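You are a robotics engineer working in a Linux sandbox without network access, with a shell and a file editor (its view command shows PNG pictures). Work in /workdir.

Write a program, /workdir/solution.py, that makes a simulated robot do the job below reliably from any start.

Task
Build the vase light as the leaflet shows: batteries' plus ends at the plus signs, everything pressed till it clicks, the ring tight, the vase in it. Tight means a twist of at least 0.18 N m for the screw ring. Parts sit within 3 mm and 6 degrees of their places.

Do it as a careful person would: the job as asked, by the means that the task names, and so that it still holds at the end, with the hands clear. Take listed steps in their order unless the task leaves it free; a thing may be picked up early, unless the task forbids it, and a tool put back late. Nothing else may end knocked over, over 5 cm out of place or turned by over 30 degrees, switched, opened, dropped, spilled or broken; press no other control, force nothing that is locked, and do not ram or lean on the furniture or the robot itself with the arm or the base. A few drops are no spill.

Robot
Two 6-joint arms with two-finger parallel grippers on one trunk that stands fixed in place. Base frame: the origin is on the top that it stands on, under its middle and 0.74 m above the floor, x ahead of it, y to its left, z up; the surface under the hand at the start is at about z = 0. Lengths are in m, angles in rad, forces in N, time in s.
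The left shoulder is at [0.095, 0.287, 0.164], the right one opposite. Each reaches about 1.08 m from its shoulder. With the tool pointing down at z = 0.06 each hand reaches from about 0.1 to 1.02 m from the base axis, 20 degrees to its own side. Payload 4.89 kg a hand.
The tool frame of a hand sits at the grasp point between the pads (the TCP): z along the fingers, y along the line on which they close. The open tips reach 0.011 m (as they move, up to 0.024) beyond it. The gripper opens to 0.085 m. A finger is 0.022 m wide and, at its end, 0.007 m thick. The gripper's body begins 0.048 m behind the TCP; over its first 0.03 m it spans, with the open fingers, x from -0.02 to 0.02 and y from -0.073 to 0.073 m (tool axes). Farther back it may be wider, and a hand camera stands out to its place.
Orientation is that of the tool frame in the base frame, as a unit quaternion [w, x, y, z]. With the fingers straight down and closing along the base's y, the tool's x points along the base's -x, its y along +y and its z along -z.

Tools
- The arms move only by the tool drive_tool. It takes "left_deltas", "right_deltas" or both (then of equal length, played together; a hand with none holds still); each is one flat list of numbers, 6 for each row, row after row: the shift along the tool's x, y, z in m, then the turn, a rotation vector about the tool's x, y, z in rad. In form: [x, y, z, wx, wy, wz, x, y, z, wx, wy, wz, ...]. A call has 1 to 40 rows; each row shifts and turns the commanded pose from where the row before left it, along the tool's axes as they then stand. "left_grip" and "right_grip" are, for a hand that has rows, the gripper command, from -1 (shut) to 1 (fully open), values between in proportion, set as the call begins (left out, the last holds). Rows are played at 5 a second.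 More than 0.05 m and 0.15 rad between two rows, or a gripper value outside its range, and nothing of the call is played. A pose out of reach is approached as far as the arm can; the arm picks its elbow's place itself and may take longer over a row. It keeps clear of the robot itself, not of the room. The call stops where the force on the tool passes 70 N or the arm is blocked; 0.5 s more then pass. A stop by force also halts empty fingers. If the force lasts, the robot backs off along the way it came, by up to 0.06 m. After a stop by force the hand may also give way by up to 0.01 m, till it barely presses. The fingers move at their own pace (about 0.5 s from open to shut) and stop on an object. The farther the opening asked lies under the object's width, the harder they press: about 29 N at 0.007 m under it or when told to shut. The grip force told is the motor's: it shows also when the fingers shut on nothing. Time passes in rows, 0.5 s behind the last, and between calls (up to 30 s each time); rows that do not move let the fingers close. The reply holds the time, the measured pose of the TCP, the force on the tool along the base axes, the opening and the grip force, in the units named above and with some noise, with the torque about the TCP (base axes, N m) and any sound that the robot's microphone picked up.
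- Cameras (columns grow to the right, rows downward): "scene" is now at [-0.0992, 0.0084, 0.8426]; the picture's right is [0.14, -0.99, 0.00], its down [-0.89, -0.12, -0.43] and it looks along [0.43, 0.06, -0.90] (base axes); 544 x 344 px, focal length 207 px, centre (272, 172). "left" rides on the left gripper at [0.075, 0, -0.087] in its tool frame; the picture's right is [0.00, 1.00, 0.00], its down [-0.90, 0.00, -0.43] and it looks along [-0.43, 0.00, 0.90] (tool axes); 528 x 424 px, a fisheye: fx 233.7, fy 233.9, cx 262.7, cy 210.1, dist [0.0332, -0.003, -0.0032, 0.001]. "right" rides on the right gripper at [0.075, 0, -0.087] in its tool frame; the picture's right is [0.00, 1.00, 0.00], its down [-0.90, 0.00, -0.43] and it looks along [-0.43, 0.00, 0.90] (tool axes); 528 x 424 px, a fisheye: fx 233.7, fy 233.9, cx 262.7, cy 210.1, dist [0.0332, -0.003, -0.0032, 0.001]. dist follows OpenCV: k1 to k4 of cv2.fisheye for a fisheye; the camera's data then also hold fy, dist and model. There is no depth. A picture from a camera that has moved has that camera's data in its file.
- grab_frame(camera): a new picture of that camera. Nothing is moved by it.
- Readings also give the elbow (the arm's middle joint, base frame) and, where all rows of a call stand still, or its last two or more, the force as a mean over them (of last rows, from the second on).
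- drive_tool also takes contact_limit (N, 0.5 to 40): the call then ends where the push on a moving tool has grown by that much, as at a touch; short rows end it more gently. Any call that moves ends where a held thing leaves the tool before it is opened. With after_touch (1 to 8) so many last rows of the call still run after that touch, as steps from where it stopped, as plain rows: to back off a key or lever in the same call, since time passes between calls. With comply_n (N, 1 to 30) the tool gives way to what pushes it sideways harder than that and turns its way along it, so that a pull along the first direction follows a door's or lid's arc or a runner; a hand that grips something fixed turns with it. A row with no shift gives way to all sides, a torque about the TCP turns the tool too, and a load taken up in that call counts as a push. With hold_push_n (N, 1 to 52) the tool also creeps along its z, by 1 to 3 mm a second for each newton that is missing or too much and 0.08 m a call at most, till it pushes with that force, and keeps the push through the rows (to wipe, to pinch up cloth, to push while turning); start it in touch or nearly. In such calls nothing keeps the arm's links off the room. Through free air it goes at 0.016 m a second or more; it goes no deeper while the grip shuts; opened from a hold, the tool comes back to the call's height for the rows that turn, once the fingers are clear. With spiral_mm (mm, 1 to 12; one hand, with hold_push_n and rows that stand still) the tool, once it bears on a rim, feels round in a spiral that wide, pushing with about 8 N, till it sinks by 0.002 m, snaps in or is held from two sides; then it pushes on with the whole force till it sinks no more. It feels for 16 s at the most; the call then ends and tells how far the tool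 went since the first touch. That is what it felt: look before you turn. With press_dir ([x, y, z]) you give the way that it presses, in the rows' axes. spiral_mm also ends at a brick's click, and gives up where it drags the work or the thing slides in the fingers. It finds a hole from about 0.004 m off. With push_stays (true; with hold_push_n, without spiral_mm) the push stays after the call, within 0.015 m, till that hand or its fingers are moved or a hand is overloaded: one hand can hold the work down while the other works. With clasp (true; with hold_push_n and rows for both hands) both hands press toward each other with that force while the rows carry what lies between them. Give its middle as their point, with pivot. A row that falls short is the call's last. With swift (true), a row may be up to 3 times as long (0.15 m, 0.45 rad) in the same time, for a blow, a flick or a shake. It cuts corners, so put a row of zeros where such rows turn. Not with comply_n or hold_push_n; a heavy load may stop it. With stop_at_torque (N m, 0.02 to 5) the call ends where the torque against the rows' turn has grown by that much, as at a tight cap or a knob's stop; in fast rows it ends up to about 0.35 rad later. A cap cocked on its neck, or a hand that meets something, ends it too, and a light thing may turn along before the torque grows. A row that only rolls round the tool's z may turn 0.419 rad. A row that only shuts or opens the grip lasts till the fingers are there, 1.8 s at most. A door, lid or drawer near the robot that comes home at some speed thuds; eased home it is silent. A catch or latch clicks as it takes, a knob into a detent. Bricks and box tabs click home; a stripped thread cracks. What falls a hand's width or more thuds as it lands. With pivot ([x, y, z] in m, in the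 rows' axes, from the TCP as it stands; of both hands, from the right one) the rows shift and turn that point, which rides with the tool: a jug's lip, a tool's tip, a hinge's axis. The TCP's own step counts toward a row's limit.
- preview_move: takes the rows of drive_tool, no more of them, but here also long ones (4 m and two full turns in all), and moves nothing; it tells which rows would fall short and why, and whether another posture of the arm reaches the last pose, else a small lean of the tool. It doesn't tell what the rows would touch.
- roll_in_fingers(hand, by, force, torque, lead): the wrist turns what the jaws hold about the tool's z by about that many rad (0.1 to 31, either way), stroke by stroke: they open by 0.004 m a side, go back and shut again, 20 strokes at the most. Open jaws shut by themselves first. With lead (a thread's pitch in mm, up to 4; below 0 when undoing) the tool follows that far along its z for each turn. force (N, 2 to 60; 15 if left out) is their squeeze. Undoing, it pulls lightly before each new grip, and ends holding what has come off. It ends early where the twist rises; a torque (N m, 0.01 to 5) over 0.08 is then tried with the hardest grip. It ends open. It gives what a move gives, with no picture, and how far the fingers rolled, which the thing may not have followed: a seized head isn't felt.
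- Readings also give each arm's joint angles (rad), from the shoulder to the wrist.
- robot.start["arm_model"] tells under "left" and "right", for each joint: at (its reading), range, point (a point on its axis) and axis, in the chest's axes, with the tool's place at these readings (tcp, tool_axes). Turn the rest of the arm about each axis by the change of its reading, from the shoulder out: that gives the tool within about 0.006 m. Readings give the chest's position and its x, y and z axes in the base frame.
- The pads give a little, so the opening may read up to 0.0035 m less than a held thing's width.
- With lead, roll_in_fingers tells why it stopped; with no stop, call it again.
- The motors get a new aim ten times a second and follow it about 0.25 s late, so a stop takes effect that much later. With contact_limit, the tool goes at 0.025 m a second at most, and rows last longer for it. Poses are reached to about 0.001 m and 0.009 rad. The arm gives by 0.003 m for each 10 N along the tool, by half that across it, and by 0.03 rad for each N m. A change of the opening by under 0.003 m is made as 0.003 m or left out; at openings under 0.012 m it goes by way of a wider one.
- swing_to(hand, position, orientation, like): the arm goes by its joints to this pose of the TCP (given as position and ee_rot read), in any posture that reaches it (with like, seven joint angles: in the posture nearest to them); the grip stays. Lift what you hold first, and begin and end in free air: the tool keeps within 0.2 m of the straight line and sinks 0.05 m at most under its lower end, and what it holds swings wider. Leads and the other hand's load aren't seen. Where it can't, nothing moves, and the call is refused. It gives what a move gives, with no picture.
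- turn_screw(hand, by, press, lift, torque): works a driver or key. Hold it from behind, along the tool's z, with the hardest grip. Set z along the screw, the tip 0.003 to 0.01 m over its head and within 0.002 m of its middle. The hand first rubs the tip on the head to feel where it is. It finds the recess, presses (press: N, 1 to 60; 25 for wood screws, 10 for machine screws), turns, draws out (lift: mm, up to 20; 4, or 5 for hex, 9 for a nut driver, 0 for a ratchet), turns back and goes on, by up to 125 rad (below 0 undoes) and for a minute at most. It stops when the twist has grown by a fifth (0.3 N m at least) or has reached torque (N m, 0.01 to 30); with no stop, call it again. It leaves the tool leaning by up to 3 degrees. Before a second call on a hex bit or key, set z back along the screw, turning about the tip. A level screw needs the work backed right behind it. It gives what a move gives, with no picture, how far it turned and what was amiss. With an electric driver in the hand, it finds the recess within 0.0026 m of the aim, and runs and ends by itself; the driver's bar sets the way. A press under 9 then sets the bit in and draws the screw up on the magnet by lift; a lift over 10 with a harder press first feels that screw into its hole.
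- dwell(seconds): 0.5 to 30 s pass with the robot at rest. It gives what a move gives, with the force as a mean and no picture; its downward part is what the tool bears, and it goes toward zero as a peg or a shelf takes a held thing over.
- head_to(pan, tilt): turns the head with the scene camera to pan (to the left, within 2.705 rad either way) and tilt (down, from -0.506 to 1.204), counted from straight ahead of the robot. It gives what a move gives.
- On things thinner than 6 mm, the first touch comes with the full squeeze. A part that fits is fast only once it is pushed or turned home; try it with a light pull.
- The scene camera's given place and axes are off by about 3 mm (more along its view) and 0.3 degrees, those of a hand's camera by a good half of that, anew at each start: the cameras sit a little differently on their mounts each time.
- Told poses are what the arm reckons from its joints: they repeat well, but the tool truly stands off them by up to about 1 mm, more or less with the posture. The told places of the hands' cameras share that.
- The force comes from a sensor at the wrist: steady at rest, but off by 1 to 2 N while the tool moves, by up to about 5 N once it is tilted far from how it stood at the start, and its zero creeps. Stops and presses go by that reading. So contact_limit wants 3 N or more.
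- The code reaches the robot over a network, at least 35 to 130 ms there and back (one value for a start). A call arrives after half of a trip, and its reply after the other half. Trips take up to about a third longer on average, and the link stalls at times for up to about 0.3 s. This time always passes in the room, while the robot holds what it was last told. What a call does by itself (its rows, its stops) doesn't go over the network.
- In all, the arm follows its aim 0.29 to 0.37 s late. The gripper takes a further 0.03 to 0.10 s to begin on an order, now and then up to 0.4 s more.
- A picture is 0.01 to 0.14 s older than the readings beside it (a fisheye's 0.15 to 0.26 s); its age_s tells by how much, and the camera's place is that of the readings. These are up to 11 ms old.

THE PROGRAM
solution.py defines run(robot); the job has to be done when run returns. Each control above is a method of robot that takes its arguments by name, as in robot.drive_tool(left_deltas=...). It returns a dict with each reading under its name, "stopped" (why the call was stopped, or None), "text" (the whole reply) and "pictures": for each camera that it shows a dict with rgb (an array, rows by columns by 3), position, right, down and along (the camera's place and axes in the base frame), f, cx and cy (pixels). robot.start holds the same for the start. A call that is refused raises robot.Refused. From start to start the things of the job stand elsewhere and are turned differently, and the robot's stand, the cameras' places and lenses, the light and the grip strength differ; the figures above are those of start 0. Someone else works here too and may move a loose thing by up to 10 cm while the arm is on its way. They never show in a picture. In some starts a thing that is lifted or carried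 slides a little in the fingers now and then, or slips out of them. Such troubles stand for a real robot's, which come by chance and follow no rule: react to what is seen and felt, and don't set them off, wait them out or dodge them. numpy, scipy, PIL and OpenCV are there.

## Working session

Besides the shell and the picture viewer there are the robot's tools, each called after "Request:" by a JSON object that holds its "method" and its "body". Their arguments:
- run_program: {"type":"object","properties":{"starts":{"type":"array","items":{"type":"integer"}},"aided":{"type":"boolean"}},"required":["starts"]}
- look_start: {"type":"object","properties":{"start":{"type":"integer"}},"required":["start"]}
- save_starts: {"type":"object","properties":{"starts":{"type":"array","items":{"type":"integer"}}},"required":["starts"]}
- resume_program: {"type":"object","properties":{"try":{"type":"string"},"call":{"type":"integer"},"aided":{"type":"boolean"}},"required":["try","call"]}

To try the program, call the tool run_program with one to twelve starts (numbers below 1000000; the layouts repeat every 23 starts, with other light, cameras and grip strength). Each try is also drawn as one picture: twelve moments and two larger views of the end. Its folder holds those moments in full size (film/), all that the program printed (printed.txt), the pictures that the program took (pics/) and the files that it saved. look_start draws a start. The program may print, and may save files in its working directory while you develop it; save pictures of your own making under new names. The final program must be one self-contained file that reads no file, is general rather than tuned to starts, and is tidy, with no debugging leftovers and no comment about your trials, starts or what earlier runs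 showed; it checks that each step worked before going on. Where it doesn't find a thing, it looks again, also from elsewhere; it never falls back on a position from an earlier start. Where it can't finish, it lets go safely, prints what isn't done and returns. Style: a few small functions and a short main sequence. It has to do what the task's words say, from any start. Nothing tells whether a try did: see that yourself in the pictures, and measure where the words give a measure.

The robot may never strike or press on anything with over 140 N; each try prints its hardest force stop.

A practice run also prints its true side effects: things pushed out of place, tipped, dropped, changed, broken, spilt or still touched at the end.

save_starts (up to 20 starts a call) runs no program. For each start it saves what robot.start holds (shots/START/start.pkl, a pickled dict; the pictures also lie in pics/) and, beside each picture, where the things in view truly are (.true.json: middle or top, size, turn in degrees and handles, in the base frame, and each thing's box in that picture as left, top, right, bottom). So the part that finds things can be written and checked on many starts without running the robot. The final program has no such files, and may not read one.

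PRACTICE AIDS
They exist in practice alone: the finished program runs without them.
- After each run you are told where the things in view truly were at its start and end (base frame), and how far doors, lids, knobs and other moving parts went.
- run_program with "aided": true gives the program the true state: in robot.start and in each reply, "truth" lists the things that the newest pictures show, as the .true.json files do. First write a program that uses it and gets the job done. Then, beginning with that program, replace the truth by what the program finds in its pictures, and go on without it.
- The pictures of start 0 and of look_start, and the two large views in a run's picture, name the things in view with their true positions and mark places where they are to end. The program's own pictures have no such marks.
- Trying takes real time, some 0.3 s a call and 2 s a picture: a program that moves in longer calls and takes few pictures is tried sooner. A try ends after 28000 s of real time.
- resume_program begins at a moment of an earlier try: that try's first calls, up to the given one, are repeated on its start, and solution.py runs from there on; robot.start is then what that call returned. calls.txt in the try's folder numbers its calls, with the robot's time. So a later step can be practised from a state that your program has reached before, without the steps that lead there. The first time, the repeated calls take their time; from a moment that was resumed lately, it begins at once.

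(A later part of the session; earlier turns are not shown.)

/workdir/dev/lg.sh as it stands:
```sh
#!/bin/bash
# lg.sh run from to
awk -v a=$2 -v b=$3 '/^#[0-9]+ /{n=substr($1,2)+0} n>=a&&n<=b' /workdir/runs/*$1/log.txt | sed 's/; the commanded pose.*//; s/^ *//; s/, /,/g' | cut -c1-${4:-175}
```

```bash
cd /workdir/dev; tail -22 ../runs/057_start339/log.txt | cut -c1-170; echo; tail -8 ../runs/057_start322/log.txt | cut -c1-170; echo;  bash lg.sh 057_start330 203 444 130 | grep -v "^#\|^seen" | uniq -c | head -30; grep -n "70 N\|passed\|force stop" ../runs/057_start335/log.txt | cut -c1-250
```

```text
#21 t39 l feel<lower<drop n7 [0.3626, 0.4513, 0.0594] F [0.6, -0.2, 0.0] w 0.0139 30.4
#22 t41 l  n2 [0.3626, 0.4513, 0.0594] F [0.2, -0.1, 0.2] w 0.0258 0.1
#23 t43 l move n5 [0.3627, 0.4515, 0.179] F [0.2, -0.1, -0.4] w 0.0258 0.0
#24 pic left first battery []
#25 t44 l rise<back_off<get n3 [0.3624, 0.4513, 0.1994] F [-0.1, 0.3, -0.2] w 0.0258 0.0
#26 t46 l travel<look_at<search n5 [0.4032, 0.451, 0.3] F [0.3, 0.6, -0.5] w 0.0853 0.0
#27 pic left first battery ['look_at', 'search', 'get']
      seen pli(-0.2 0.8 -0.2d) cov(-0.3 -1.4 0.1d) bat(0.6 -0.8 0.4d) cap(0.8 1.5) vas(-1.2 -0.2) rin(1.5 0.9) bat0.6+NEW[0.367 0.446 0.   ](-1.0 -0.7 38.2d)
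first battery: the first battery has fallen over
first battery: the plinth stands where the hands can't work on it
first battery: the plinth stands where the hands can't work on it
first battery: the plinth stands where the hands can't work on it
first battery: the plinth stands where the hands can't work on it
first battery: the plinth stands where the hands can't work on it
first battery: the plinth stands where the hands can't work on it
first battery: the plinth stands where the hands can't work on it
first battery: the plinth stands where the hands can't work on it
first battery: the plinth stands where the hands can't work on it
first battery: the plinth stands where the hands can't work on it
first battery: the plinth stands where the hands can't work on it
RESULT: out53@24:FAIL/3
cpu 52.7

second battery: the plinth stands where the hands can't work on it
second battery: the plinth stands where the hands can't work on it
second battery: the plinth stands where the hands can't work on it
second battery: the plinth stands where the hands can't work on it
second battery: the plinth stands where the hands can't work on it
second battery: the plinth stands where the hands can't work on it
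RESULT: out16@24:0/32 out51@62:2/34 in42@102:2/51 True out53@201:FAIL/3
cpu 72.8

      1 second battery: the second battery is not seen
      3 not seen second battery
      6 second battery: the second battery is not seen
      1 not seen second battery
      1 second battery: the second battery is not in the fingers
      1 second battery: the right hand did not arrive
      1 second battery: no hand gets at the second battery
      1 second battery: the second battery is not seen
      1 second battery: the second battery is not in the fingers
      1 RESULT: out51@24:1/28 out49@58:1/32 in17@96:0/34 True out49@170:2/26 out16@203:FAIL/241
      1 cpu 137.2
166:#137 t239 l grasp<take<fetch n1 [0.3946, 0.3838, 0.0501] F [0.2, 0.4, 5.6] w 0.0 22.1 stops so far: 1, the hardest at 70 N stopped in row 1 (left hand): the force on the tool passed its limit at 70 N (the readings are from after the stop); the co
168:#138 t240 l rise<back_off<get n6 [0.3942, 0.3835, 0.1259] F [-0.3, 0.4, -0.2] w 0.0 26.2 stops so far: 1, the hardest at 70 N stopped in row 3 (left hand): the held thing left the tool; the commanded pose is now the measured one
169:#139 t243 l travel<look_at<search n8 [0.3948, 0.3432, 0.3602] F [-0.1, 0.3, -0.3] w 0.0853 0.0 stops so far: 1, the hardest at 70 N
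172:#141 t246 l travel<home_in<come_over n6 [0.3876, 0.3448, 0.1995] F [-0.2, 0.2, 0.3] w 0.0274 0.1 stops so far: 1, the hardest at 70 N
175:#143 t249 l move<home_in<come_over n5 [0.3864, 0.3457, 0.0931] F [-0.2, 0.5, 0.9] w 0.0274 0.0 stops so far: 1, the hardest at 70 N
178:#145 t251 l move<home_in<come_over n3 [0.3947, 0.3839, 0.0875] F [-0.2, 0.0, 0.2] w 0.0274 0.1 stops so far: 1, the hardest at 70 N
179:#146 t252 l grasp<take<fetch n1 [0.3947, 0.3839, 0.0875] F [-0.4, 0.0, 0.0] w 0.0205 0.0 stops so far: 1, the hardest at 70 N
180:#147 t253 l move<settle<grasp n3 [0.3934, 0.3795, 0.0765] F [-0.3, 0.6, 0.7] w 0.0205 0.1 stops so far: 1, the hardest at 70 N
181:#148 t255 l move<settle<grasp n3 [0.3944, 0.3801, 0.0765] F [-0.4, 0.8, 0.9] w 0.0205 0.1 stops so far: 1, the hardest at 70 N
182:#149 t256 l move<settle<grasp n3 [0.3944, 0.3801, 0.0766] F [-0.3, 0.5, 0.9] w 0.0205 0.1 stops so far: 1, the hardest at 70 N
183:#150 t259 l feel<lower<grasp n16 [0.394, 0.3802, 0.0444] F [-1.3, 1.0, 0.4] w 0.0202 0.0 stops so far: 1, the hardest at 70 N stopped in row 13 (left hand): the force on the tool changed by as much as was asked; the commanded pose now lies on the
184:#151 t260 l feel<lower<grasp n5 [0.3939, 0.3802, 0.044] F [-1.8, 1.3, -0.2] w 0.0202 0.1 stops so far: 1, the hardest at 70 N stopped in row 3 (left hand): the force on the tool changed by as much as was asked; the commanded pose now lies on the 
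185:#152 t261 l grasp<take<fetch n1 [0.3944, 0.3798, 0.0455] F [-1.4, 1.6, 0.2] w 0.0202 0.1 stops so far: 1, the hardest at 70 N
186:#153 t263 l grasp<take<fetch n1 [0.3947, 0.3797, 0.05] F [-2.8, 0.0, 13.3] w 0.0 21.6 stops so far: 1, the hardest at 70 N
188:#154 t264 l rise<back_off<get n6 [0.3945, 0.3794, 0.1431] F [-0.7, 0.0, 0.1] w 0.0 24.4 stops so far: 1, the hardest at 70 N stopped in row 3 (left hand): the held thing left the tool; the commanded pose is now the measured one
189:#155 t266 l travel<look_at<search n6 [0.3947, 0.3395, 0.3002] F [0.2, 0.3, -0.3] w 0.0853 0.0 stops so far: 1, the hardest at 70 N
192:#157 t269 l travel<home_in<come_over n5 [0.3858, 0.3459, 0.1996] F [-0.3, 0.1, 0.6] w 0.0274 0.1 stops so far: 1, the hardest at 70 N
195:#159 t272 l move<home_in<come_over n5 [0.3858, 0.3462, 0.0928] F [0.0, 0.2, 0.7] w 0.0274 0.1 stops so far: 1, the hardest at 70 N
198:#161 t274 l move<home_in<come_over n3 [0.3953, 0.3842, 0.0883] F [-0.2, 0.0, -0.1] w 0.0274 0.0 stops so far: 1, the hardest at 70 N
199:#162 t275 l grasp<take<fetch n1 [0.3953, 0.3842, 0.0883] F [-0.4, 0.0, 0.1] w 0.0205 0.1 stops so far: 1, the hardest at 70 N
200:#163 t276 l move<settle<grasp n3 [0.3958, 0.3865, 0.0771] F [-0.4, 0.6, 0.9] w 0.0205 0.1 stops so far: 1, the hardest at 70 N
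201:#164 t277 l move<settle<grasp n3 [0.3968, 0.387, 0.077] F [-0.5, 0.5, 0.9] w 0.0205 0.1 stops so far: 1, the hardest at 70 N
202:#165 t279 l move<settle<grasp n3 [0.3962, 0.3865, 0.0769] F [-0.4, 0.5, 0.7] w 0.0205 0.1 stops so far: 1, the hardest at 70 N
203:#166 t282 l feel<lower<grasp n16 [0.3963, 0.3865, 0.0438] F [-0.9, 0.6, 1.7] w 0.0205 0.0 stops so far: 1, the hardest at 70 N stopped in row 14 (left hand): the force on the tool changed by as much as was asked; the commanded pose now lies on th
204:#167 t283 l feel<lower<grasp n5 [0.3964, 0.3866, 0.0438] F [-0.9, 0.6, 1.4] w 0.0205 0.0 stops so far: 1, the hardest at 70 N stopped in row 3 (left hand): the force on the tool changed by as much as was asked; the commanded pose now lies on the 
205:#168 t284 l grasp<take<fetch n1 [0.3961, 0.3871, 0.0444] F [-0.3, 0.1, 0.3] w 0.0205 0.1 stops so far: 1, the hardest at 70 N
206:#169 t285 l grasp<take<fetch n1 [0.396, 0.387, 0.0443] F [-1.3, 0.5, 0.7] w 0.0133 31.5 stops so far: 1, the hardest at 70 N
207:#170 t287 l lift<fetch<get n4 [0.3961, 0.387, 0.0522] F [-0.3, 0.6, 0.0] w 0.0 23.1 stops so far: 1, the hardest at 70 N stopped in row 4 (left hand): the held thing left the tool; the commanded pose is now the measured one
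208:#171 t289 l move<lift<fetch n6 [0.3957, 0.3868, 0.1952] F [-0.3, 0.4, 0.0] w 0.0 23.3 stops so far: 1, the hardest at 70 N
210:#172 t291 l rise<back_off<get n3 [0.3957, 0.3867, 0.2004] F [-0.2, 0.3, 0.1] w 0.0 22.4 stops so far: 1, the hardest at 70 N
211:#173 t292 l travel<look_at<search n5 [0.3753, 0.3526, 0.3002] F [-0.2, 0.5, -0.5] w 0.0853 0.0 stops so far: 1, the hardest at 70 N
214:#175 t296 l travel<home_in<come_over n5 [0.3812, 0.3477, 0.1991] F [-0.3, 0.2, 0.8] w 0.0274 0.0 stops so far: 1, the hardest at 70 N
217:#177 t298 l move<home_in<come_over n5 [0.3819, 0.3477, 0.0929] F [-0.5, 0.4, 0.5] w 0.0274 0.1 stops so far: 1, the hardest at 70 N
220:#179 t300 l move<home_in<come_over n3 [0.3943, 0.3847, 0.0871] F [-0.1, -0.5, 0.2] w 0.0274 0.0 stops so far: 1, the hardest at 70 N
221:#180 t301 l grasp<take<fetch n1 [0.3942, 0.3847, 0.087] F [-0.2, -0.4, 0.2] w 0.0205 0.0 stops so far: 1, the hardest at 70 N
222:#181 t303 l move<settle<grasp n3 [0.3978, 0.3942, 0.0763] F [-0.5, 0.1, 0.6] w 0.0205 0.0 stops so far: 1, the hardest at 70 N
223:#182 t304 l move<settle<grasp n3 [0.3978, 0.3942, 0.0763] F [-0.5, -0.1, 0.4] w 0.0205 0.1 stops so far: 1, the hardest at 70 N
224:#183 t305 l move<settle<grasp n3 [0.3986, 0.3948, 0.0764] F [-0.6, -0.1, 0.5] w 0.0205 0.0 stops so far: 1, the hardest at 70 N
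225:#184 t309 l feel<lower<grasp n16 [0.3988, 0.3947, 0.0437] F [-0.2, 0.6, 1.3] w 0.0205 0.2 stops so far: 1, the hardest at 70 N stopped in row 14 (left hand): the force on the tool changed by as much as was asked; the commanded pose now lies on th
226:#185 t310 l feel<lower<grasp n5 [0.3988, 0.3947, 0.0437] F [-0.2, 0.4, 1.3] w 0.0205 0.4 stops so far: 1, the hardest at 70 N stopped in row 3 (left hand): the force on the tool changed by as much as was asked; the commanded pose now lies on the 
227:#186 t311 l grasp<take<fetch n1 [0.3989, 0.3947, 0.0446] F [-0.2, 0.2, 0.6] w 0.0205 0.0 stops so far: 1, the hardest at 70 N
228:#187 t312 l grasp<take<fetch n1 [0.3989, 0.3947, 0.0445] F [-0.3, 0.2, 0.6] w 0.0133 31.8 stops so far: 1, the hardest at 70 N
229:#188 t314 l lift<fetch<get n4 [0.3987, 0.3945, 0.0526] F [-0.2, 0.6, -0.4] w 0.0133 31.9 stops so far: 1, the hardest at 70 N
230:#189 t316 l move<lift<fetch n6 [0.3987, 0.3945, 0.1946] F [0.1, 0.1, -0.3] w 0.0133 31.8 stops so far: 1, the hardest at 70 N
231:#190 t322 l travel<set_down<fetch n27 [0.5122, 0.4911, 0.1803] F [-0.4, -0.2, -0.2] w 0.0133 31.3 stops so far: 1, the hardest at 70 N
232:#191 t323 l move<set_down<fetch n5 [0.5116, 0.4908, 0.113] F [-0.2, 0.1, 0.5] w 0.0 23.2 heard: thud stops so far: 1, the hardest at 70 N stopped in row 2 (left hand): the held thing left the tool; the commanded pose is now the measured one
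234:#192 t325 l rise<back_off<get n5 [0.5115, 0.4906, 0.1999] F [-0.2, 0.2, 0.1] w 0.0 23.8 stops so far: 1, the hardest at 70 N
235:#193 t327 l travel<look_at<search n5 [0.5113, 0.5305, 0.3] F [-0.5, 0.2, -0.3] w 0.0853 0.0 stops so far: 1, the hardest at 70 N
238:#195 t330 l travel<home_in<come_over n7 [0.4422, 0.477, 0.1784] F [0.1, 0.8, 0.4] w 0.0274 0.1 stops so far: 1, the hardest at 70 N
241:#197 t332 l move<home_in<come_over n5 [0.4415, 0.4764, 0.0732] F [-0.1, 0.1, 0.6] w 0.0274 0.1 stops so far: 1, the hardest at 70 N
244:#199 t334 l move<home_in<come_over n4 [0.463, 0.4425, 0.0729] F [0.2, 0.6, 0.3] w 0.0274 0.0 stops so far: 1, the hardest at 70 N
245:#200 t336 l move<settle<grasp n3 [0.4631, 0.4425, 0.0615] F [-0.5, 0.3, 0.6] w 0.0274 0.0 stops so far: 1, the hardest at 70 N
246:#201 t339 l feel<lower<grasp n12 [0.4634, 0.4426, 0.0287] F [-0.2, 0.2, 0.5] w 0.0274 0.0 stops so far: 1, the hardest at 70 N
247:#202 t340 l grasp<take<fetch n1 [0.4634, 0.4426, 0.0288] F [-0.2, 0.4, 0.7] w 0.014 32.2 stops so far: 1, the hardest at 70 N
248:#203 t342 l move<lift<fetch n6 [0.4631, 0.4422, 0.1787] F [-0.6, 0.7, -0.3] w 0.014 31.5 stops so far: 1, the hardest at 70 N
249:#204 t344 l rise<back_off n3 [0.4626, 0.4422, 0.2005] F [0.0, 0.3, -0.3] w 0.014 32.0 stops so far: 1, the hardest at 70 N
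250:#205 t345 l travel<set_down<put_back n5 [0.51, 0.5055, 0.1783] F [-0.4, 0.1, 0.3] w 0.014 31.5 stops so far: 1, the hardest at 70 N
251:#206 t347 l move<set_down<put_back n5 [0.5097, 0.5054, 0.0624] F [-0.5, 0.1, 0.7] w 0.014 31.6 stops so far: 1, the hardest at 70 N
252:#207 t350 l feel<lower<set_down n16 [0.5099, 0.5053, 0.0289] F [-0.1, 0.4, 1.1] w 0.014 31.8 stops so far: 1, the hardest at 70 N stopped in row 14 (left hand): the force on the tool changed by as much as was asked; the commanded pose now lies on
253:#208 t352 l feel<lower<set_down n5 [0.5099, 0.5053, 0.0288] F [0.0, 0.4, 1.6] w 0.014 31.3 stops so far: 1, the hardest at 70 N stopped in row 3 (left hand): the force on the tool changed by as much as was asked; the commanded pose now lies on th
254:#209 t353 l release<set_down<put_back n1 [0.5099, 0.5053, 0.0288] F [-0.4, 0.2, 0.4] w 0.0202 0.1 stops so far: 1, the hardest at 70 N
255:#210 t355 l move<release<set_down n6 [0.5098, 0.5054, 0.1789] F [-0.1, 0.1, 0.0] w 0.0202 0.1 stops so far: 1, the hardest at 70 N
256:#211 t356 l travel<home_in<come_over n3 [0.5022, 0.5446, 0.1777] F [-0.4, 0.0, 0.2] w 0.0266 0.1 stops so far: 1, the hardest at 70 N
259:#213 t358 l move<home_in<come_over n5 [0.503, 0.5452, 0.0725] F [-0.4, 0.4, 0.6] w 0.0266 0.1 stops so far: 1, the hardest at 70 N
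262:#215 t360 l move<home_in<come_over n4 [0.5098, 0.5057, 0.0724] F [-0.4, 0.6, 0.2] w 0.0266 0.1 stops so far: 1, the hardest at 70 N
263:#216 t362 l move<settle<grasp n3 [0.5095, 0.5057, 0.0624] F [0.1, 0.7, 0.5] w 0.0266 0.1 stops so far: 1, the hardest at 70 N
264:#217 t363 l move<settle<grasp n3 [0.5105, 0.5063, 0.0623] F [-0.1, 0.4, 0.4] w 0.0266 0.0 stops so far: 1, the hardest at 70 N
265:#218 t364 l move<settle<grasp n3 [0.51, 0.5048, 0.0624] F [-0.2, 0.5, 0.5] w 0.0266 0.1 stops so far: 1, the hardest at 70 N
266:#219 t368 l feel<lower<grasp n12 [0.5102, 0.5051, 0.0286] F [-0.5, 0.1, 0.7] w 0.0266 0.0 stops so far: 1, the hardest at 70 N
267:#220 t369 l grasp<take<fetch n1 [0.5102, 0.5051, 0.0285] F [-0.3, 0.1, 0.7] w 0.014 32.0 stops so far: 1, the hardest at 70 N
268:#221 t371 l move<lift<fetch n6 [0.5095, 0.5054, 0.1782] F [-0.3, 0.2, -0.4] w 0.014 31.6 stops so far: 1, the hardest at 70 N
269:#222 t374 l travel<home_in<over_seat n10 [0.3621, 0.4117, 0.1903] F [0.3, 0.7, -0.3] w 0.014 31.7 stops so far: 1, the hardest at 70 N
273:#224 t376 l move<home_in<over_seat n5 [0.3625, 0.4116, 0.0855] F [-0.3, 0.4, 0.4] w 0.014 31.7 stops so far: 1, the hardest at 70 N
277:#226 t378 l move<home_in<over_seat n3 [0.3987, 0.3933, 0.0846] F [-0.4, 0.4, 0.1] w 0.014 31.6 stops so far: 1, the hardest at 70 N
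278:#227 t379 l move<settle<seat n3 [0.398, 0.393, 0.0744] F [-0.6, 0.6, 0.2] w 0.014 31.9 stops so far: 1, the hardest at 70 N
279:#228 t380 l move<settle<seat n3 [0.3988, 0.3935, 0.0744] F [-0.3, 0.2, 0.1] w 0.014 32.0 stops so far: 1, the hardest at 70 N
280:#229 t382 l move<settle<seat n3 [0.398, 0.3931, 0.0741] F [-0.2, 0.4, 0.3] w 0.014 31.4 stops so far: 1, the hardest at 70 N
281:#230 t386 l feel<seat n21 [0.3981, 0.3933, 0.0442] F [0.0, 0.6, -0.7] w 0.014 31.7 stops so far: 1, the hardest at 70 N stopped in row 18 (left hand): the force on the tool changed by as much as was asked; the commanded pose now lies on the row's
283:#231 t389 l feel<seat n14 [0.3982, 0.3935, 0.0402] F [-1.1, 0.4, 1.4] w 0.014 31.9 heard: snap stops so far: 1, the hardest at 70 N stopped in row 12 (left hand): the force on the tool changed by as much as was asked; the commanded pose now lies 
285:#232 t390 l release<finish<seat n1 [0.3982, 0.3933, 0.0403] F [-0.6, -1.1, 0.9] w 0.0194 0.1 stops so far: 1, the hardest at 70 N
286:#233 t392 l move<release<finish n6 [0.3977, 0.3931, 0.1895] F [-0.1, 0.6, 0.0] w 0.0202 0.1 stops so far: 1, the hardest at 70 N
287:#234 t394 l rise<back_off<get n3 [0.3978, 0.393, 0.1999] F [-0.3, 0.5, 0.1] w 0.0202 0.0 stops so far: 1, the hardest at 70 N
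< truncated lines 126-154 >
..., 0.0353] F [-1.5, -1.0, 1.4] w 0.014 31.0 stops so far: 1, the hardest at 70 N stopped in row 14 (left hand): the force on the tool changed by as much as was asked; the commanded pose now lies o
329:#270 t464 l feel<lower<set_down n5 [0.5146, 0.5025, 0.0353] F [-1.5, -1.1, 1.3] w 0.014 31.8 stops so far: 1, the hardest at 70 N stopped in row 3 (left hand): the force on the tool changed by as much as was asked; the commanded pose now lies on 
330:#271 t465 l release<set_down<turn_up n1 [0.5146, 0.5025, 0.0353] F [-2.0, -1.1, 0.5] w 0.0194 0.1 stops so far: 1, the hardest at 70 N
331:#272 t467 l move<release<set_down n6 [0.5831, 0.4823, 0.167] F [-2.3, -1.0, 0.0] w 0.0194 0.0 stops so far: 1, the hardest at 70 N
332:#273 t470 l travel<look_at<search n8 [0.4661, 0.5049, 0.3597] F [-0.1, 0.0, -0.1] w 0.0853 0.1 stops so far: 1, the hardest at 70 N
335:#275 t473 l travel<home_in<come_over n7 [0.4572, 0.5205, 0.1777] F [-0.5, 0.2, 0.8] w 0.0266 0.0 stops so far: 1, the hardest at 70 N
338:#277 t475 l move<home_in<come_over n5 [0.4564, 0.5207, 0.073] F [-0.3, 0.4, 0.9] w 0.0266 0.1 stops so far: 1, the hardest at 70 N
341:#279 t477 l move<home_in<come_over n4 [0.4951, 0.5091, 0.0725] F [-1.1, 0.4, 0.3] w 0.0266 0.0 stops so far: 1, the hardest at 70 N
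342:#280 t479 l move<settle<grasp n3 [0.495, 0.5093, 0.0619] F [-0.3, 0.4, 0.4] w 0.0266 0.1 stops so far: 1, the hardest at 70 N
343:#281 t480 l move<settle<grasp n3 [0.494, 0.5089, 0.0618] F [-0.2, 0.2, 0.5] w 0.0266 0.1 stops so far: 1, the hardest at 70 N
344:#282 t481 l move<settle<grasp n3 [0.4936, 0.5096, 0.062] F [-0.3, 0.4, 0.3] w 0.0266 0.1 stops so far: 1, the hardest at 70 N
345:#283 t484 l feel<lower<grasp n12 [0.4938, 0.5097, 0.0279] F [-0.4, 0.4, 0.5] w 0.0266 0.1 stops so far: 1, the hardest at 70 N
346:#284 t486 l grasp<take<fetch n1 [0.4938, 0.5097, 0.0279] F [-0.1, 0.6, 0.9] w 0.014 31.8 stops so far: 1, the hardest at 70 N
347:#285 t488 l move<lift<fetch n6 [0.494, 0.5099, 0.1781] F [-0.5, 0.1, -0.5] w 0.014 32.0 stops so far: 1, the hardest at 70 N
348:#286 t496 l travel<drop n40 [0.3846, 0.4466, 0.21] F [0.0, 0.2, -0.2] w 0.014 31.7 stops so far: 1, the hardest at 70 N
349:#287 t498 l travel<drop n3 [0.382, 0.4455, 0.2097] F [-0.2, 0.4, 0.0] w 0.014 32.0 stops so far: 1, the hardest at 70 N
350:#288 t500 l move<drop n6 [0.3819, 0.4444, 0.0797] F [-0.5, 0.4, 0.7] w 0.014 31.9 stops so far: 1, the hardest at 70 N
351:#289 t502 l feel<lower<drop n7 [0.3821, 0.4447, 0.059] F [-0.5, 0.2, 0.4] w 0.014 32.0 stops so far: 1, the hardest at 70 N
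352:#290 t503 l  n2 [0.3821, 0.4447, 0.0589] F [-0.5, 0.4, 0.7] w 0.0259 0.0 stops so far: 1, the hardest at 70 N
353:#291 t505 l move n5 [0.3817, 0.4444, 0.1792] F [0.0, 0.5, 0.1] w 0.0259 0.0 stops so far: 1, the hardest at 70 N
355:#293 t506 l rise<back_off<get n3 [0.3812, 0.4448, 0.1998] F [-0.4, 0.1, -0.5] w 0.0259 0.1 stops so far: 1, the hardest at 70 N
356:#294 t508 l travel<look_at<search n5 [0.3627, 0.4104, 0.3001] F [-0.4, 0.2, 0.1] w 0.085 0.0 stops so far: 1, the hardest at 70 N
360:#296 t512 l travel<home_in<come_over n7 [0.3071, 0.255, 0.2043] F [-0.3, 0.3, 0.3] w 0.0641 0.0 stops so far: 1, the hardest at 70 N
363:#298 t515 l move<home_in<come_over n5 [0.3064, 0.2548, 0.0992] F [0.0, 0.3, 0.4] w 0.0641 0.0 stops so far: 1, the hardest at 70 N
366:#300 t517 l move<home_in<come_over n4 [0.3407, 0.2766, 0.099] F [-0.9, -0.2, 0.3] w 0.0641 0.1 stops so far: 1, the hardest at 70 N
367:#301 t518 l move<settle<grasp n3 [0.3405, 0.2766, 0.0878] F [-0.6, 0.2, 0.9] w 0.0641 0.1 stops so far: 1, the hardest at 70 N
368:#302 t520 l move<settle<grasp n3 [0.3392, 0.277, 0.0878] F [-0.6, 0.0, 0.7] w 0.0641 0.1 stops so far: 1, the hardest at 70 N
369:#303 t521 l move<settle<grasp n3 [0.3398, 0.2759, 0.0876] F [-0.5, 0.1, 0.5] w 0.0641 0.0 stops so far: 1, the hardest at 70 N
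370:#304 t524 l feel<lower<grasp n12 [0.3393, 0.2755, 0.0546] F [-0.2, 0.6, 0.6] w 0.0641 0.0 stops so far: 1, the hardest at 70 N
371:#305 t526 l grasp<take<shift_plinth n1 [0.3388, 0.2759, 0.0545] F [-1.8, 0.5, 2.5] w 0.0461 31.9 stops so far: 1, the hardest at 70 N
372:#306 t528 l shift_plinth<make_room<reach_for n6 [0.3474, 0.239, 0.0542] F [-2.7, 5.4, 2.6] w 0.0461 31.1 stops so far: 1, the hardest at 70 N
373:#307 t530 l release<shift_plinth<make_room n1 [0.3474, 0.239, 0.0541] F [-0.2, 0.9, 0.2] w 0.0637 0.0 stops so far: 1, the hardest at 70 N
374:#308 t532 l move<release<shift_plinth n6 [0.3476, 0.2381, 0.2042] F [-0.5, 0.0, -0.2] w 0.0637 0.0 stops so far: 1, the hardest at 70 N
379:#310 t535 l travel<look_at<search n8 [0.3835, 0.4094, 0.3002] F [-0.4, -0.2, 0.4] w 0.0853 0.0 stops so far: 1, the hardest at 70 N
382:#312 t539 l travel<home_in<come_over n14 [0.411, 0.5062, 0.1774] F [-0.4, -0.2, 0.4] w 0.0274 0.1 stops so far: 1, the hardest at 70 N
385:#314 t542 l move<home_in<come_over n5 [0.4099, 0.5074, 0.073] F [-0.3, 0.7, 0.8] w 0.0274 0.1 stops so far: 1, the hardest at 70 N
388:#316 t544 l move<home_in<come_over n4 [0.3709, 0.5089, 0.0729] F [-0.1, 0.5, 0.0] w 0.0274 0.0 stops so far: 1, the hardest at 70 N
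389:#317 t545 l move<settle<grasp n3 [0.3703, 0.5084, 0.0617] F [-0.3, 0.3, 0.8] w 0.0274 0.1 stops so far: 1, the hardest at 70 N
390:#318 t546 l move<settle<grasp n3 [0.3694, 0.51, 0.0618] F [-0.5, 0.2, 0.5] w 0.0274 0.1 stops so far: 1, the hardest at 70 N
391:#319 t548 l move<settle<grasp n3 [0.3701, 0.5092, 0.062] F [-0.5, 0.2, 0.6] w 0.0274 0.1 stops so far: 1, the hardest at 70 N
392:#320 t551 l feel<lower<grasp n12 [0.3701, 0.509, 0.0281] F [-0.2, 0.3, 1.1] w 0.0274 0.1 stops so far: 1, the hardest at 70 N
393:#321 t552 l grasp<take<fetch n1 [0.3701, 0.509, 0.0282] F [-0.1, 0.4, 1.5] w 0.014 32.3 stops so far: 1, the hardest at 70 N
394:#322 t554 l move<lift<fetch n6 [0.3698, 0.5091, 0.1783] F [-0.1, 0.3, -0.3] w 0.014 31.8 stops so far: 1, the hardest at 70 N
395:#323 t556 l travel<drop n7 [0.3566, 0.3402, 0.2105] F [-0.6, 0.5, -0.1] w 0.014 31.8 stops so far: 1, the hardest at 70 N
396:#324 t558 l move<drop n6 [0.3566, 0.3395, 0.0801] F [-0.3, 0.2, 0.3] w 0.014 31.4 stops so far: 1, the hardest at 70 N
397:#325 t561 l feel<lower<drop n7 [0.3567, 0.3397, 0.0603] F [-0.4, 0.2, 0.4] w 0.014 32.0 stops so far: 1, the hardest at 70 N
398:#326 t562 l  n2 [0.3567, 0.3397, 0.0603] F [-0.7, 0.3, 0.7] w 0.0256 0.1 stops so far: 1, the hardest at 70 N
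399:#327 t564 l move n5 [0.3556, 0.34, 0.1803] F [0.1, -0.1, 0.0] w 0.0256 0.1 stops so far: 1, the hardest at 70 N
401:#329 t565 l rise<back_off<get n3 [0.3566, 0.3404, 0.2001] F [-0.5, 0.5, -0.1] w 0.0256 0.1 stops so far: 1, the hardest at 70 N
402:#330 t567 l travel<look_at<search n5 [0.3925, 0.32, 0.3003] F [-0.7, 0.2, 0.4] w 0.0853 0.2 stops so far: 1, the hardest at 70 N
406:#332 t570 l travel<home_in<come_over n5 [0.3967, 0.3208, 0.1953] F [-0.3, 0.5, 0.9] w 0.0274 0.1 stops so far: 1, the hardest at 70 N
409:#334 t572 l move<home_in<come_over n5 [0.3951, 0.3188, 0.0899] F [-0.4, 0.5, 0.3] w 0.0274 0.1 stops so far: 1, the hardest at 70 N
412:#336 t575 l move<home_in<come_over n4 [0.3603, 0.3385, 0.0898] F [0.1, 0.2, 0.0] w 0.0274 0.0 stops so far: 1, the hardest at 70 N
413:#337 t576 l grasp<turn_up<get n1 [0.3604, 0.3385, 0.0898] F [0.2, 0.4, 0.2] w 0.0205 0.0 stops so far: 1, the hardest at 70 N
414:#338 t577 l move<settle<grasp n3 [0.3566, 0.3411, 0.0794] F [0.1, 0.0, 0.9] w 0.0205 0.0 stops so far: 1, the hardest at 70 N
415:#339 t579 l move<settle<grasp n3 [0.3556, 0.3407, 0.0795] F [-0.1, 0.4, 0.9] w 0.0205 0.1 stops so far: 1, the hardest at 70 N
416:#340 t580 l move<settle<grasp n3 [0.3552, 0.3416, 0.0793] F [-0.2, 0.3, 0.8] w 0.0205 0.0 stops so far: 1, the hardest at 70 N
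417:#341 t583 l feel<lower<grasp n16 [0.3551, 0.3412, 0.0544] F [-0.4, 0.1, 1.6] w 0.0205 0.1 stops so far: 1, the hardest at 70 N stopped in row 11 (left hand): the force on the tool changed by as much as was asked; the commanded pose now lies on th
418:#342 t584 l feel<lower<grasp n8 [0.3551, 0.3413, 0.0544] F [-0.6, 0.1, 1.8] w 0.0205 0.0 stops so far: 1, the hardest at 70 N stopped in row 3 (left hand): the force on the tool changed by as much as was asked; the commanded pose now lies on the 
419:#343 t585 l grasp<turn_up<get n1 [0.3551, 0.3412, 0.0556] F [-0.3, 0.3, 1.2] w 0.0205 0.1 stops so far: 1, the hardest at 70 N
420:#344 t586 l grasp<turn_up<get n1 [0.3551, 0.3412, 0.0556] F [-0.2, 0.4, 1.1] w 0.014 31.4 stops so far: 1, the hardest at 70 N
421:#345 t588 l lift<turn_up<get n4 [0.3548, 0.3413, 0.0634] F [-0.1, 0.0, -0.3] w 0.014 31.4 stops so far: 1, the hardest at 70 N
422:#346 t590 l move<lift<turn_up n6 [0.3552, 0.3414, 0.2053] F [-0.5, 0.1, -0.2] w 0.014 32.0 stops so far: 1, the hardest at 70 N
423:#347 t594 l travel<set_down<turn_up n18 [0.24, 0.1774, 0.196] F [0.2, 0.4, 0.2] w 0.014 31.9 stops so far: 1, the hardest at 70 N
424:#348 t596 l move<set_down<turn_up n5 [0.2393, 0.1766, 0.0803] F [-0.3, 0.5, 0.9] w 0.014 31.8 stops so far: 1, the hardest at 70 N
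425:#349 t599 l feel<lower<set_down n19 [0.2401, 0.1766, 0.0433] F [0.5, 0.0, 1.7] w 0.014 31.8 stops so far: 1, the hardest at 70 N stopped in row 14 (left hand): the force on the tool changed by as much as was asked; the commanded pose now lies on 
426:#350 t600 l feel<lower<set_down n7 [0.2401, 0.1766, 0.0433] F [0.0, 0.2, 1.2] w 0.014 31.4 stops so far: 1, the hardest at 70 N stopped in row 3 (left hand): the force on the tool changed by as much as was asked; the commanded pose now lies on th
427:#351 t602 l release<set_down<turn_up n1 [0.24, 0.1766, 0.0432] F [-0.5, 0.2, 0.6] w 0.0194 0.1 stops so far: 1, the hardest at 70 N
428:#352 t604 l move<release<set_down n6 [0.2396, 0.1774, 0.1932] F [-0.5, 0.0, -0.1] w 0.0194 0.0 stops so far: 1, the hardest at 70 N
429:#353 t606 l travel<look_at<search n7 [0.1961, 0.1746, 0.2997] F [0.0, 0.5, -0.2] w 0.0853 0.0 stops so far: 1, the hardest at 70 N
432:#355 t609 l travel<home_in<come_over n7 [0.2045, 0.1589, 0.1782] F [-0.3, 0.1, 0.6] w 0.0274 0.1 stops so far: 1, the hardest at 70 N
435:#357 t611 l move<home_in<come_over n5 [0.2059, 0.1579, 0.0731] F [-0.4, 0.3, 0.7] w 0.0274 0.0 stops so far: 1, the hardest at 70 N
438:#359 t613 l move<home_in<come_over n4 [0.2386, 0.1807, 0.073] F [-0.7, 0.2, 0.3] w 0.0274 0.0 stops so far: 1, the hardest at 70 N
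439:#360 t615 l move<settle<grasp n3 [0.2385, 0.1806, 0.0623] F [-0.2, 0.4, 0.6] w 0.0274 0.0 stops so far: 1, the hardest at 70 N
440:#361 t616 l move<settle<grasp n3 [0.2371, 0.181, 0.0623] F [-0.5, 0.0, 0.8] w 0.0274 0.2 stops so far: 1, the hardest at 70 N
441:#362 t619 l feel<lower<grasp n12 [0.2374, 0.1808, 0.0283] F [-0.5, 0.0, 0.9] w 0.0274 0.0 stops so far: 1, the hardest at 70 N
442:#363 t620 l grasp<take<fetch n1 [0.2374, 0.1808, 0.0282] F [0.0, 0.1, 0.9] w 0.014 31.9 stops so far: 1, the hardest at 70 N
443:#364 t622 l move<lift<fetch n6 [0.2375, 0.1811, 0.1781] F [-0.6, 0.1, -0.1] w 0.014 31.6 stops so far: 1, the hardest at 70 N
444:#365 t624 l rise<back_off n3 [0.2373, 0.1813, 0.2007] F [-0.5, 0.2, -0.2] w 0.014 31.7 stops so far: 1, the hardest at 70 N
445:#366 t627 l travel<set_down<put_back n12 [0.2312, 0.1647, 0.1784] F [-0.3, 0.5, 1.0] w 0.014 31.8 stops so far: 1, the hardest at 70 N
446:#367 t629 l move<set_down<put_back n5 [0.2312, 0.1644, 0.0624] F [-0.4, 0.2, 0.6] w 0.014 31.9 stops so far: 1, the hardest at 70 N
447:#368 t632 l feel<lower<set_down n16 [0.2316, 0.1642, 0.0283] F [-0.2, 0.4, 1.5] w 0.014 31.7 stops so far: 1, the hardest at 70 N stopped in row 14 (left hand): the force on the tool changed by as much as was asked; the commanded pose now lies on
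448:#369 t633 l feel<lower<set_down n5 [0.2317, 0.1642, 0.0282] F [-0.1, 0.1, 2.1] w 0.014 31.9 stops so far: 1, the hardest at 70 N stopped in row 2 (left hand): the force on the tool changed by as much as was asked; the commanded pose now lies on t
449:#370 t634 l release<set_down<put_back n1 [0.2317, 0.1642, 0.0282] F [-0.4, 0.5, 0.6] w 0.0194 0.0 stops so far: 1, the hardest at 70 N
450:#371 t636 l move<release<set_down n6 [0.2317, 0.1651, 0.1779] F [-0.5, 0.2, -0.2] w 0.0194 0.1 stops so far: 1, the hardest at 70 N
451:#372 t638 l travel<home_in<come_over n3 [0.2447, 0.1253, 0.1778] F [-0.6, 0.7, 0.1] w 0.0266 0.1 stops so far: 1, the hardest at 70 N
454:#374 t640 l move<home_in<come_over n5 [0.2443, 0.125, 0.0728] F [-0.7, 0.1, 0.9] w 0.0266 0.0 stops so far: 1, the hardest at 70 N
457:#376 t642 l move<home_in<come_over n4 [0.2328, 0.1632, 0.0729] F [-0.6, 0.0, 0.6] w 0.0266 0.1 stops so far: 1, the hardest at 70 N
458:#377 t643 l move<settle<grasp n3 [0.2328, 0.1637, 0.0621] F [-0.4, -0.1, 0.7] w 0.0266 0.1 stops so far: 1, the hardest at 70 N
459:#378 t645 l move<settle<grasp n3 [0.2319, 0.1641, 0.0618] F [-0.3, -0.2, 0.9] w 0.0266 0.1 stops so far: 1, the hardest at 70 N
460:#379 t646 l move<settle<grasp n3 [0.2319, 0.1641, 0.0618] F [-0.5, -0.2, 0.9] w 0.0266 0.0 stops so far: 1, the hardest at 70 N
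461:#380 t649 l feel<lower<grasp n12 [0.2308, 0.1642, 0.0283] F [-0.7, 0.4, 1.1] w 0.0266 0.0 stops so far: 1, the hardest at 70 N
462:#381 t650 l grasp<take<fetch n1 [0.2308, 0.1642, 0.0281] F [-0.8, 0.2, 1.1] w 0.014 31.9 stops so far: 1, the hardest at 70 N
463:#382 t652 l move<lift<fetch n6 [0.2309, 0.1646, 0.1783] F [-0.2, 0.3, -0.3] w 0.014 32.1 stops so far: 1, the hardest at 70 N
464:#383 t655 l travel<home_in<over_seat n10 [0.4158, 0.3219, 0.1902] F [-0.5, 0.0, 0.5] w 0.014 32.1 stops so far: 1, the hardest at 70 N
468:#385 t658 l move<home_in<over_seat n5 [0.4163, 0.3226, 0.0853] F [-0.3, 0.5, 0.2] w 0.014 31.7 stops so far: 1, the hardest at 70 N
472:#387 t659 l move<home_in<over_seat n3 [0.3773, 0.3335, 0.0852] F [-0.3, -0.1, 0.0] w 0.014 32.1 stops so far: 1, the hardest at 70 N
473:#388 t661 l move<settle<seat n3 [0.3776, 0.3336, 0.0748] F [-0.3, 0.5, 0.5] w 0.014 31.8 stops so far: 1, the hardest at 70 N
474:#389 t662 l move<settle<seat n3 [0.3771, 0.3345, 0.0747] F [-0.8, 0.5, 0.8] w 0.014 31.8 stops so far: 1, the hardest at 70 N
475:#390 t663 l move<settle<seat n3 [0.3758, 0.3351, 0.0745] F [-0.4, 0.4, 0.5] w 0.014 32.1 stops so far: 1, the hardest at 70 N
476:#391 t668 l feel<seat n20 [0.3757, 0.335, 0.0432] F [0.1, 0.4, -2.7] w 0.014 31.7 stops so far: 1, the hardest at 70 N stopped in row 18 (left hand): the force on the tool changed by as much as was asked; the commanded pose now lies on the row's 
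478:#392 t671 l feel<seat n13 [0.3763, 0.3345, 0.0377] F [-1.7, 0.3, 1.2] w 0.014 32.2 heard: snap stops so far: 1, the hardest at 70 N stopped in row 13 (left hand): the force on the tool changed by as much as was asked; the commanded pose now lies 
480:#393 t672 l release<finish<seat n1 [0.3763, 0.3344, 0.0377] F [-0.9, 0.1, 0.9] w 0.0194 0.1 stops so far: 1, the hardest at 70 N
481:#394 t674 l move<release<finish n6 [0.3761, 0.3343, 0.1884] F [-0.3, 0.5, -0.1] w 0.0194 0.0 stops so far: 1, the hardest at 70 N
```

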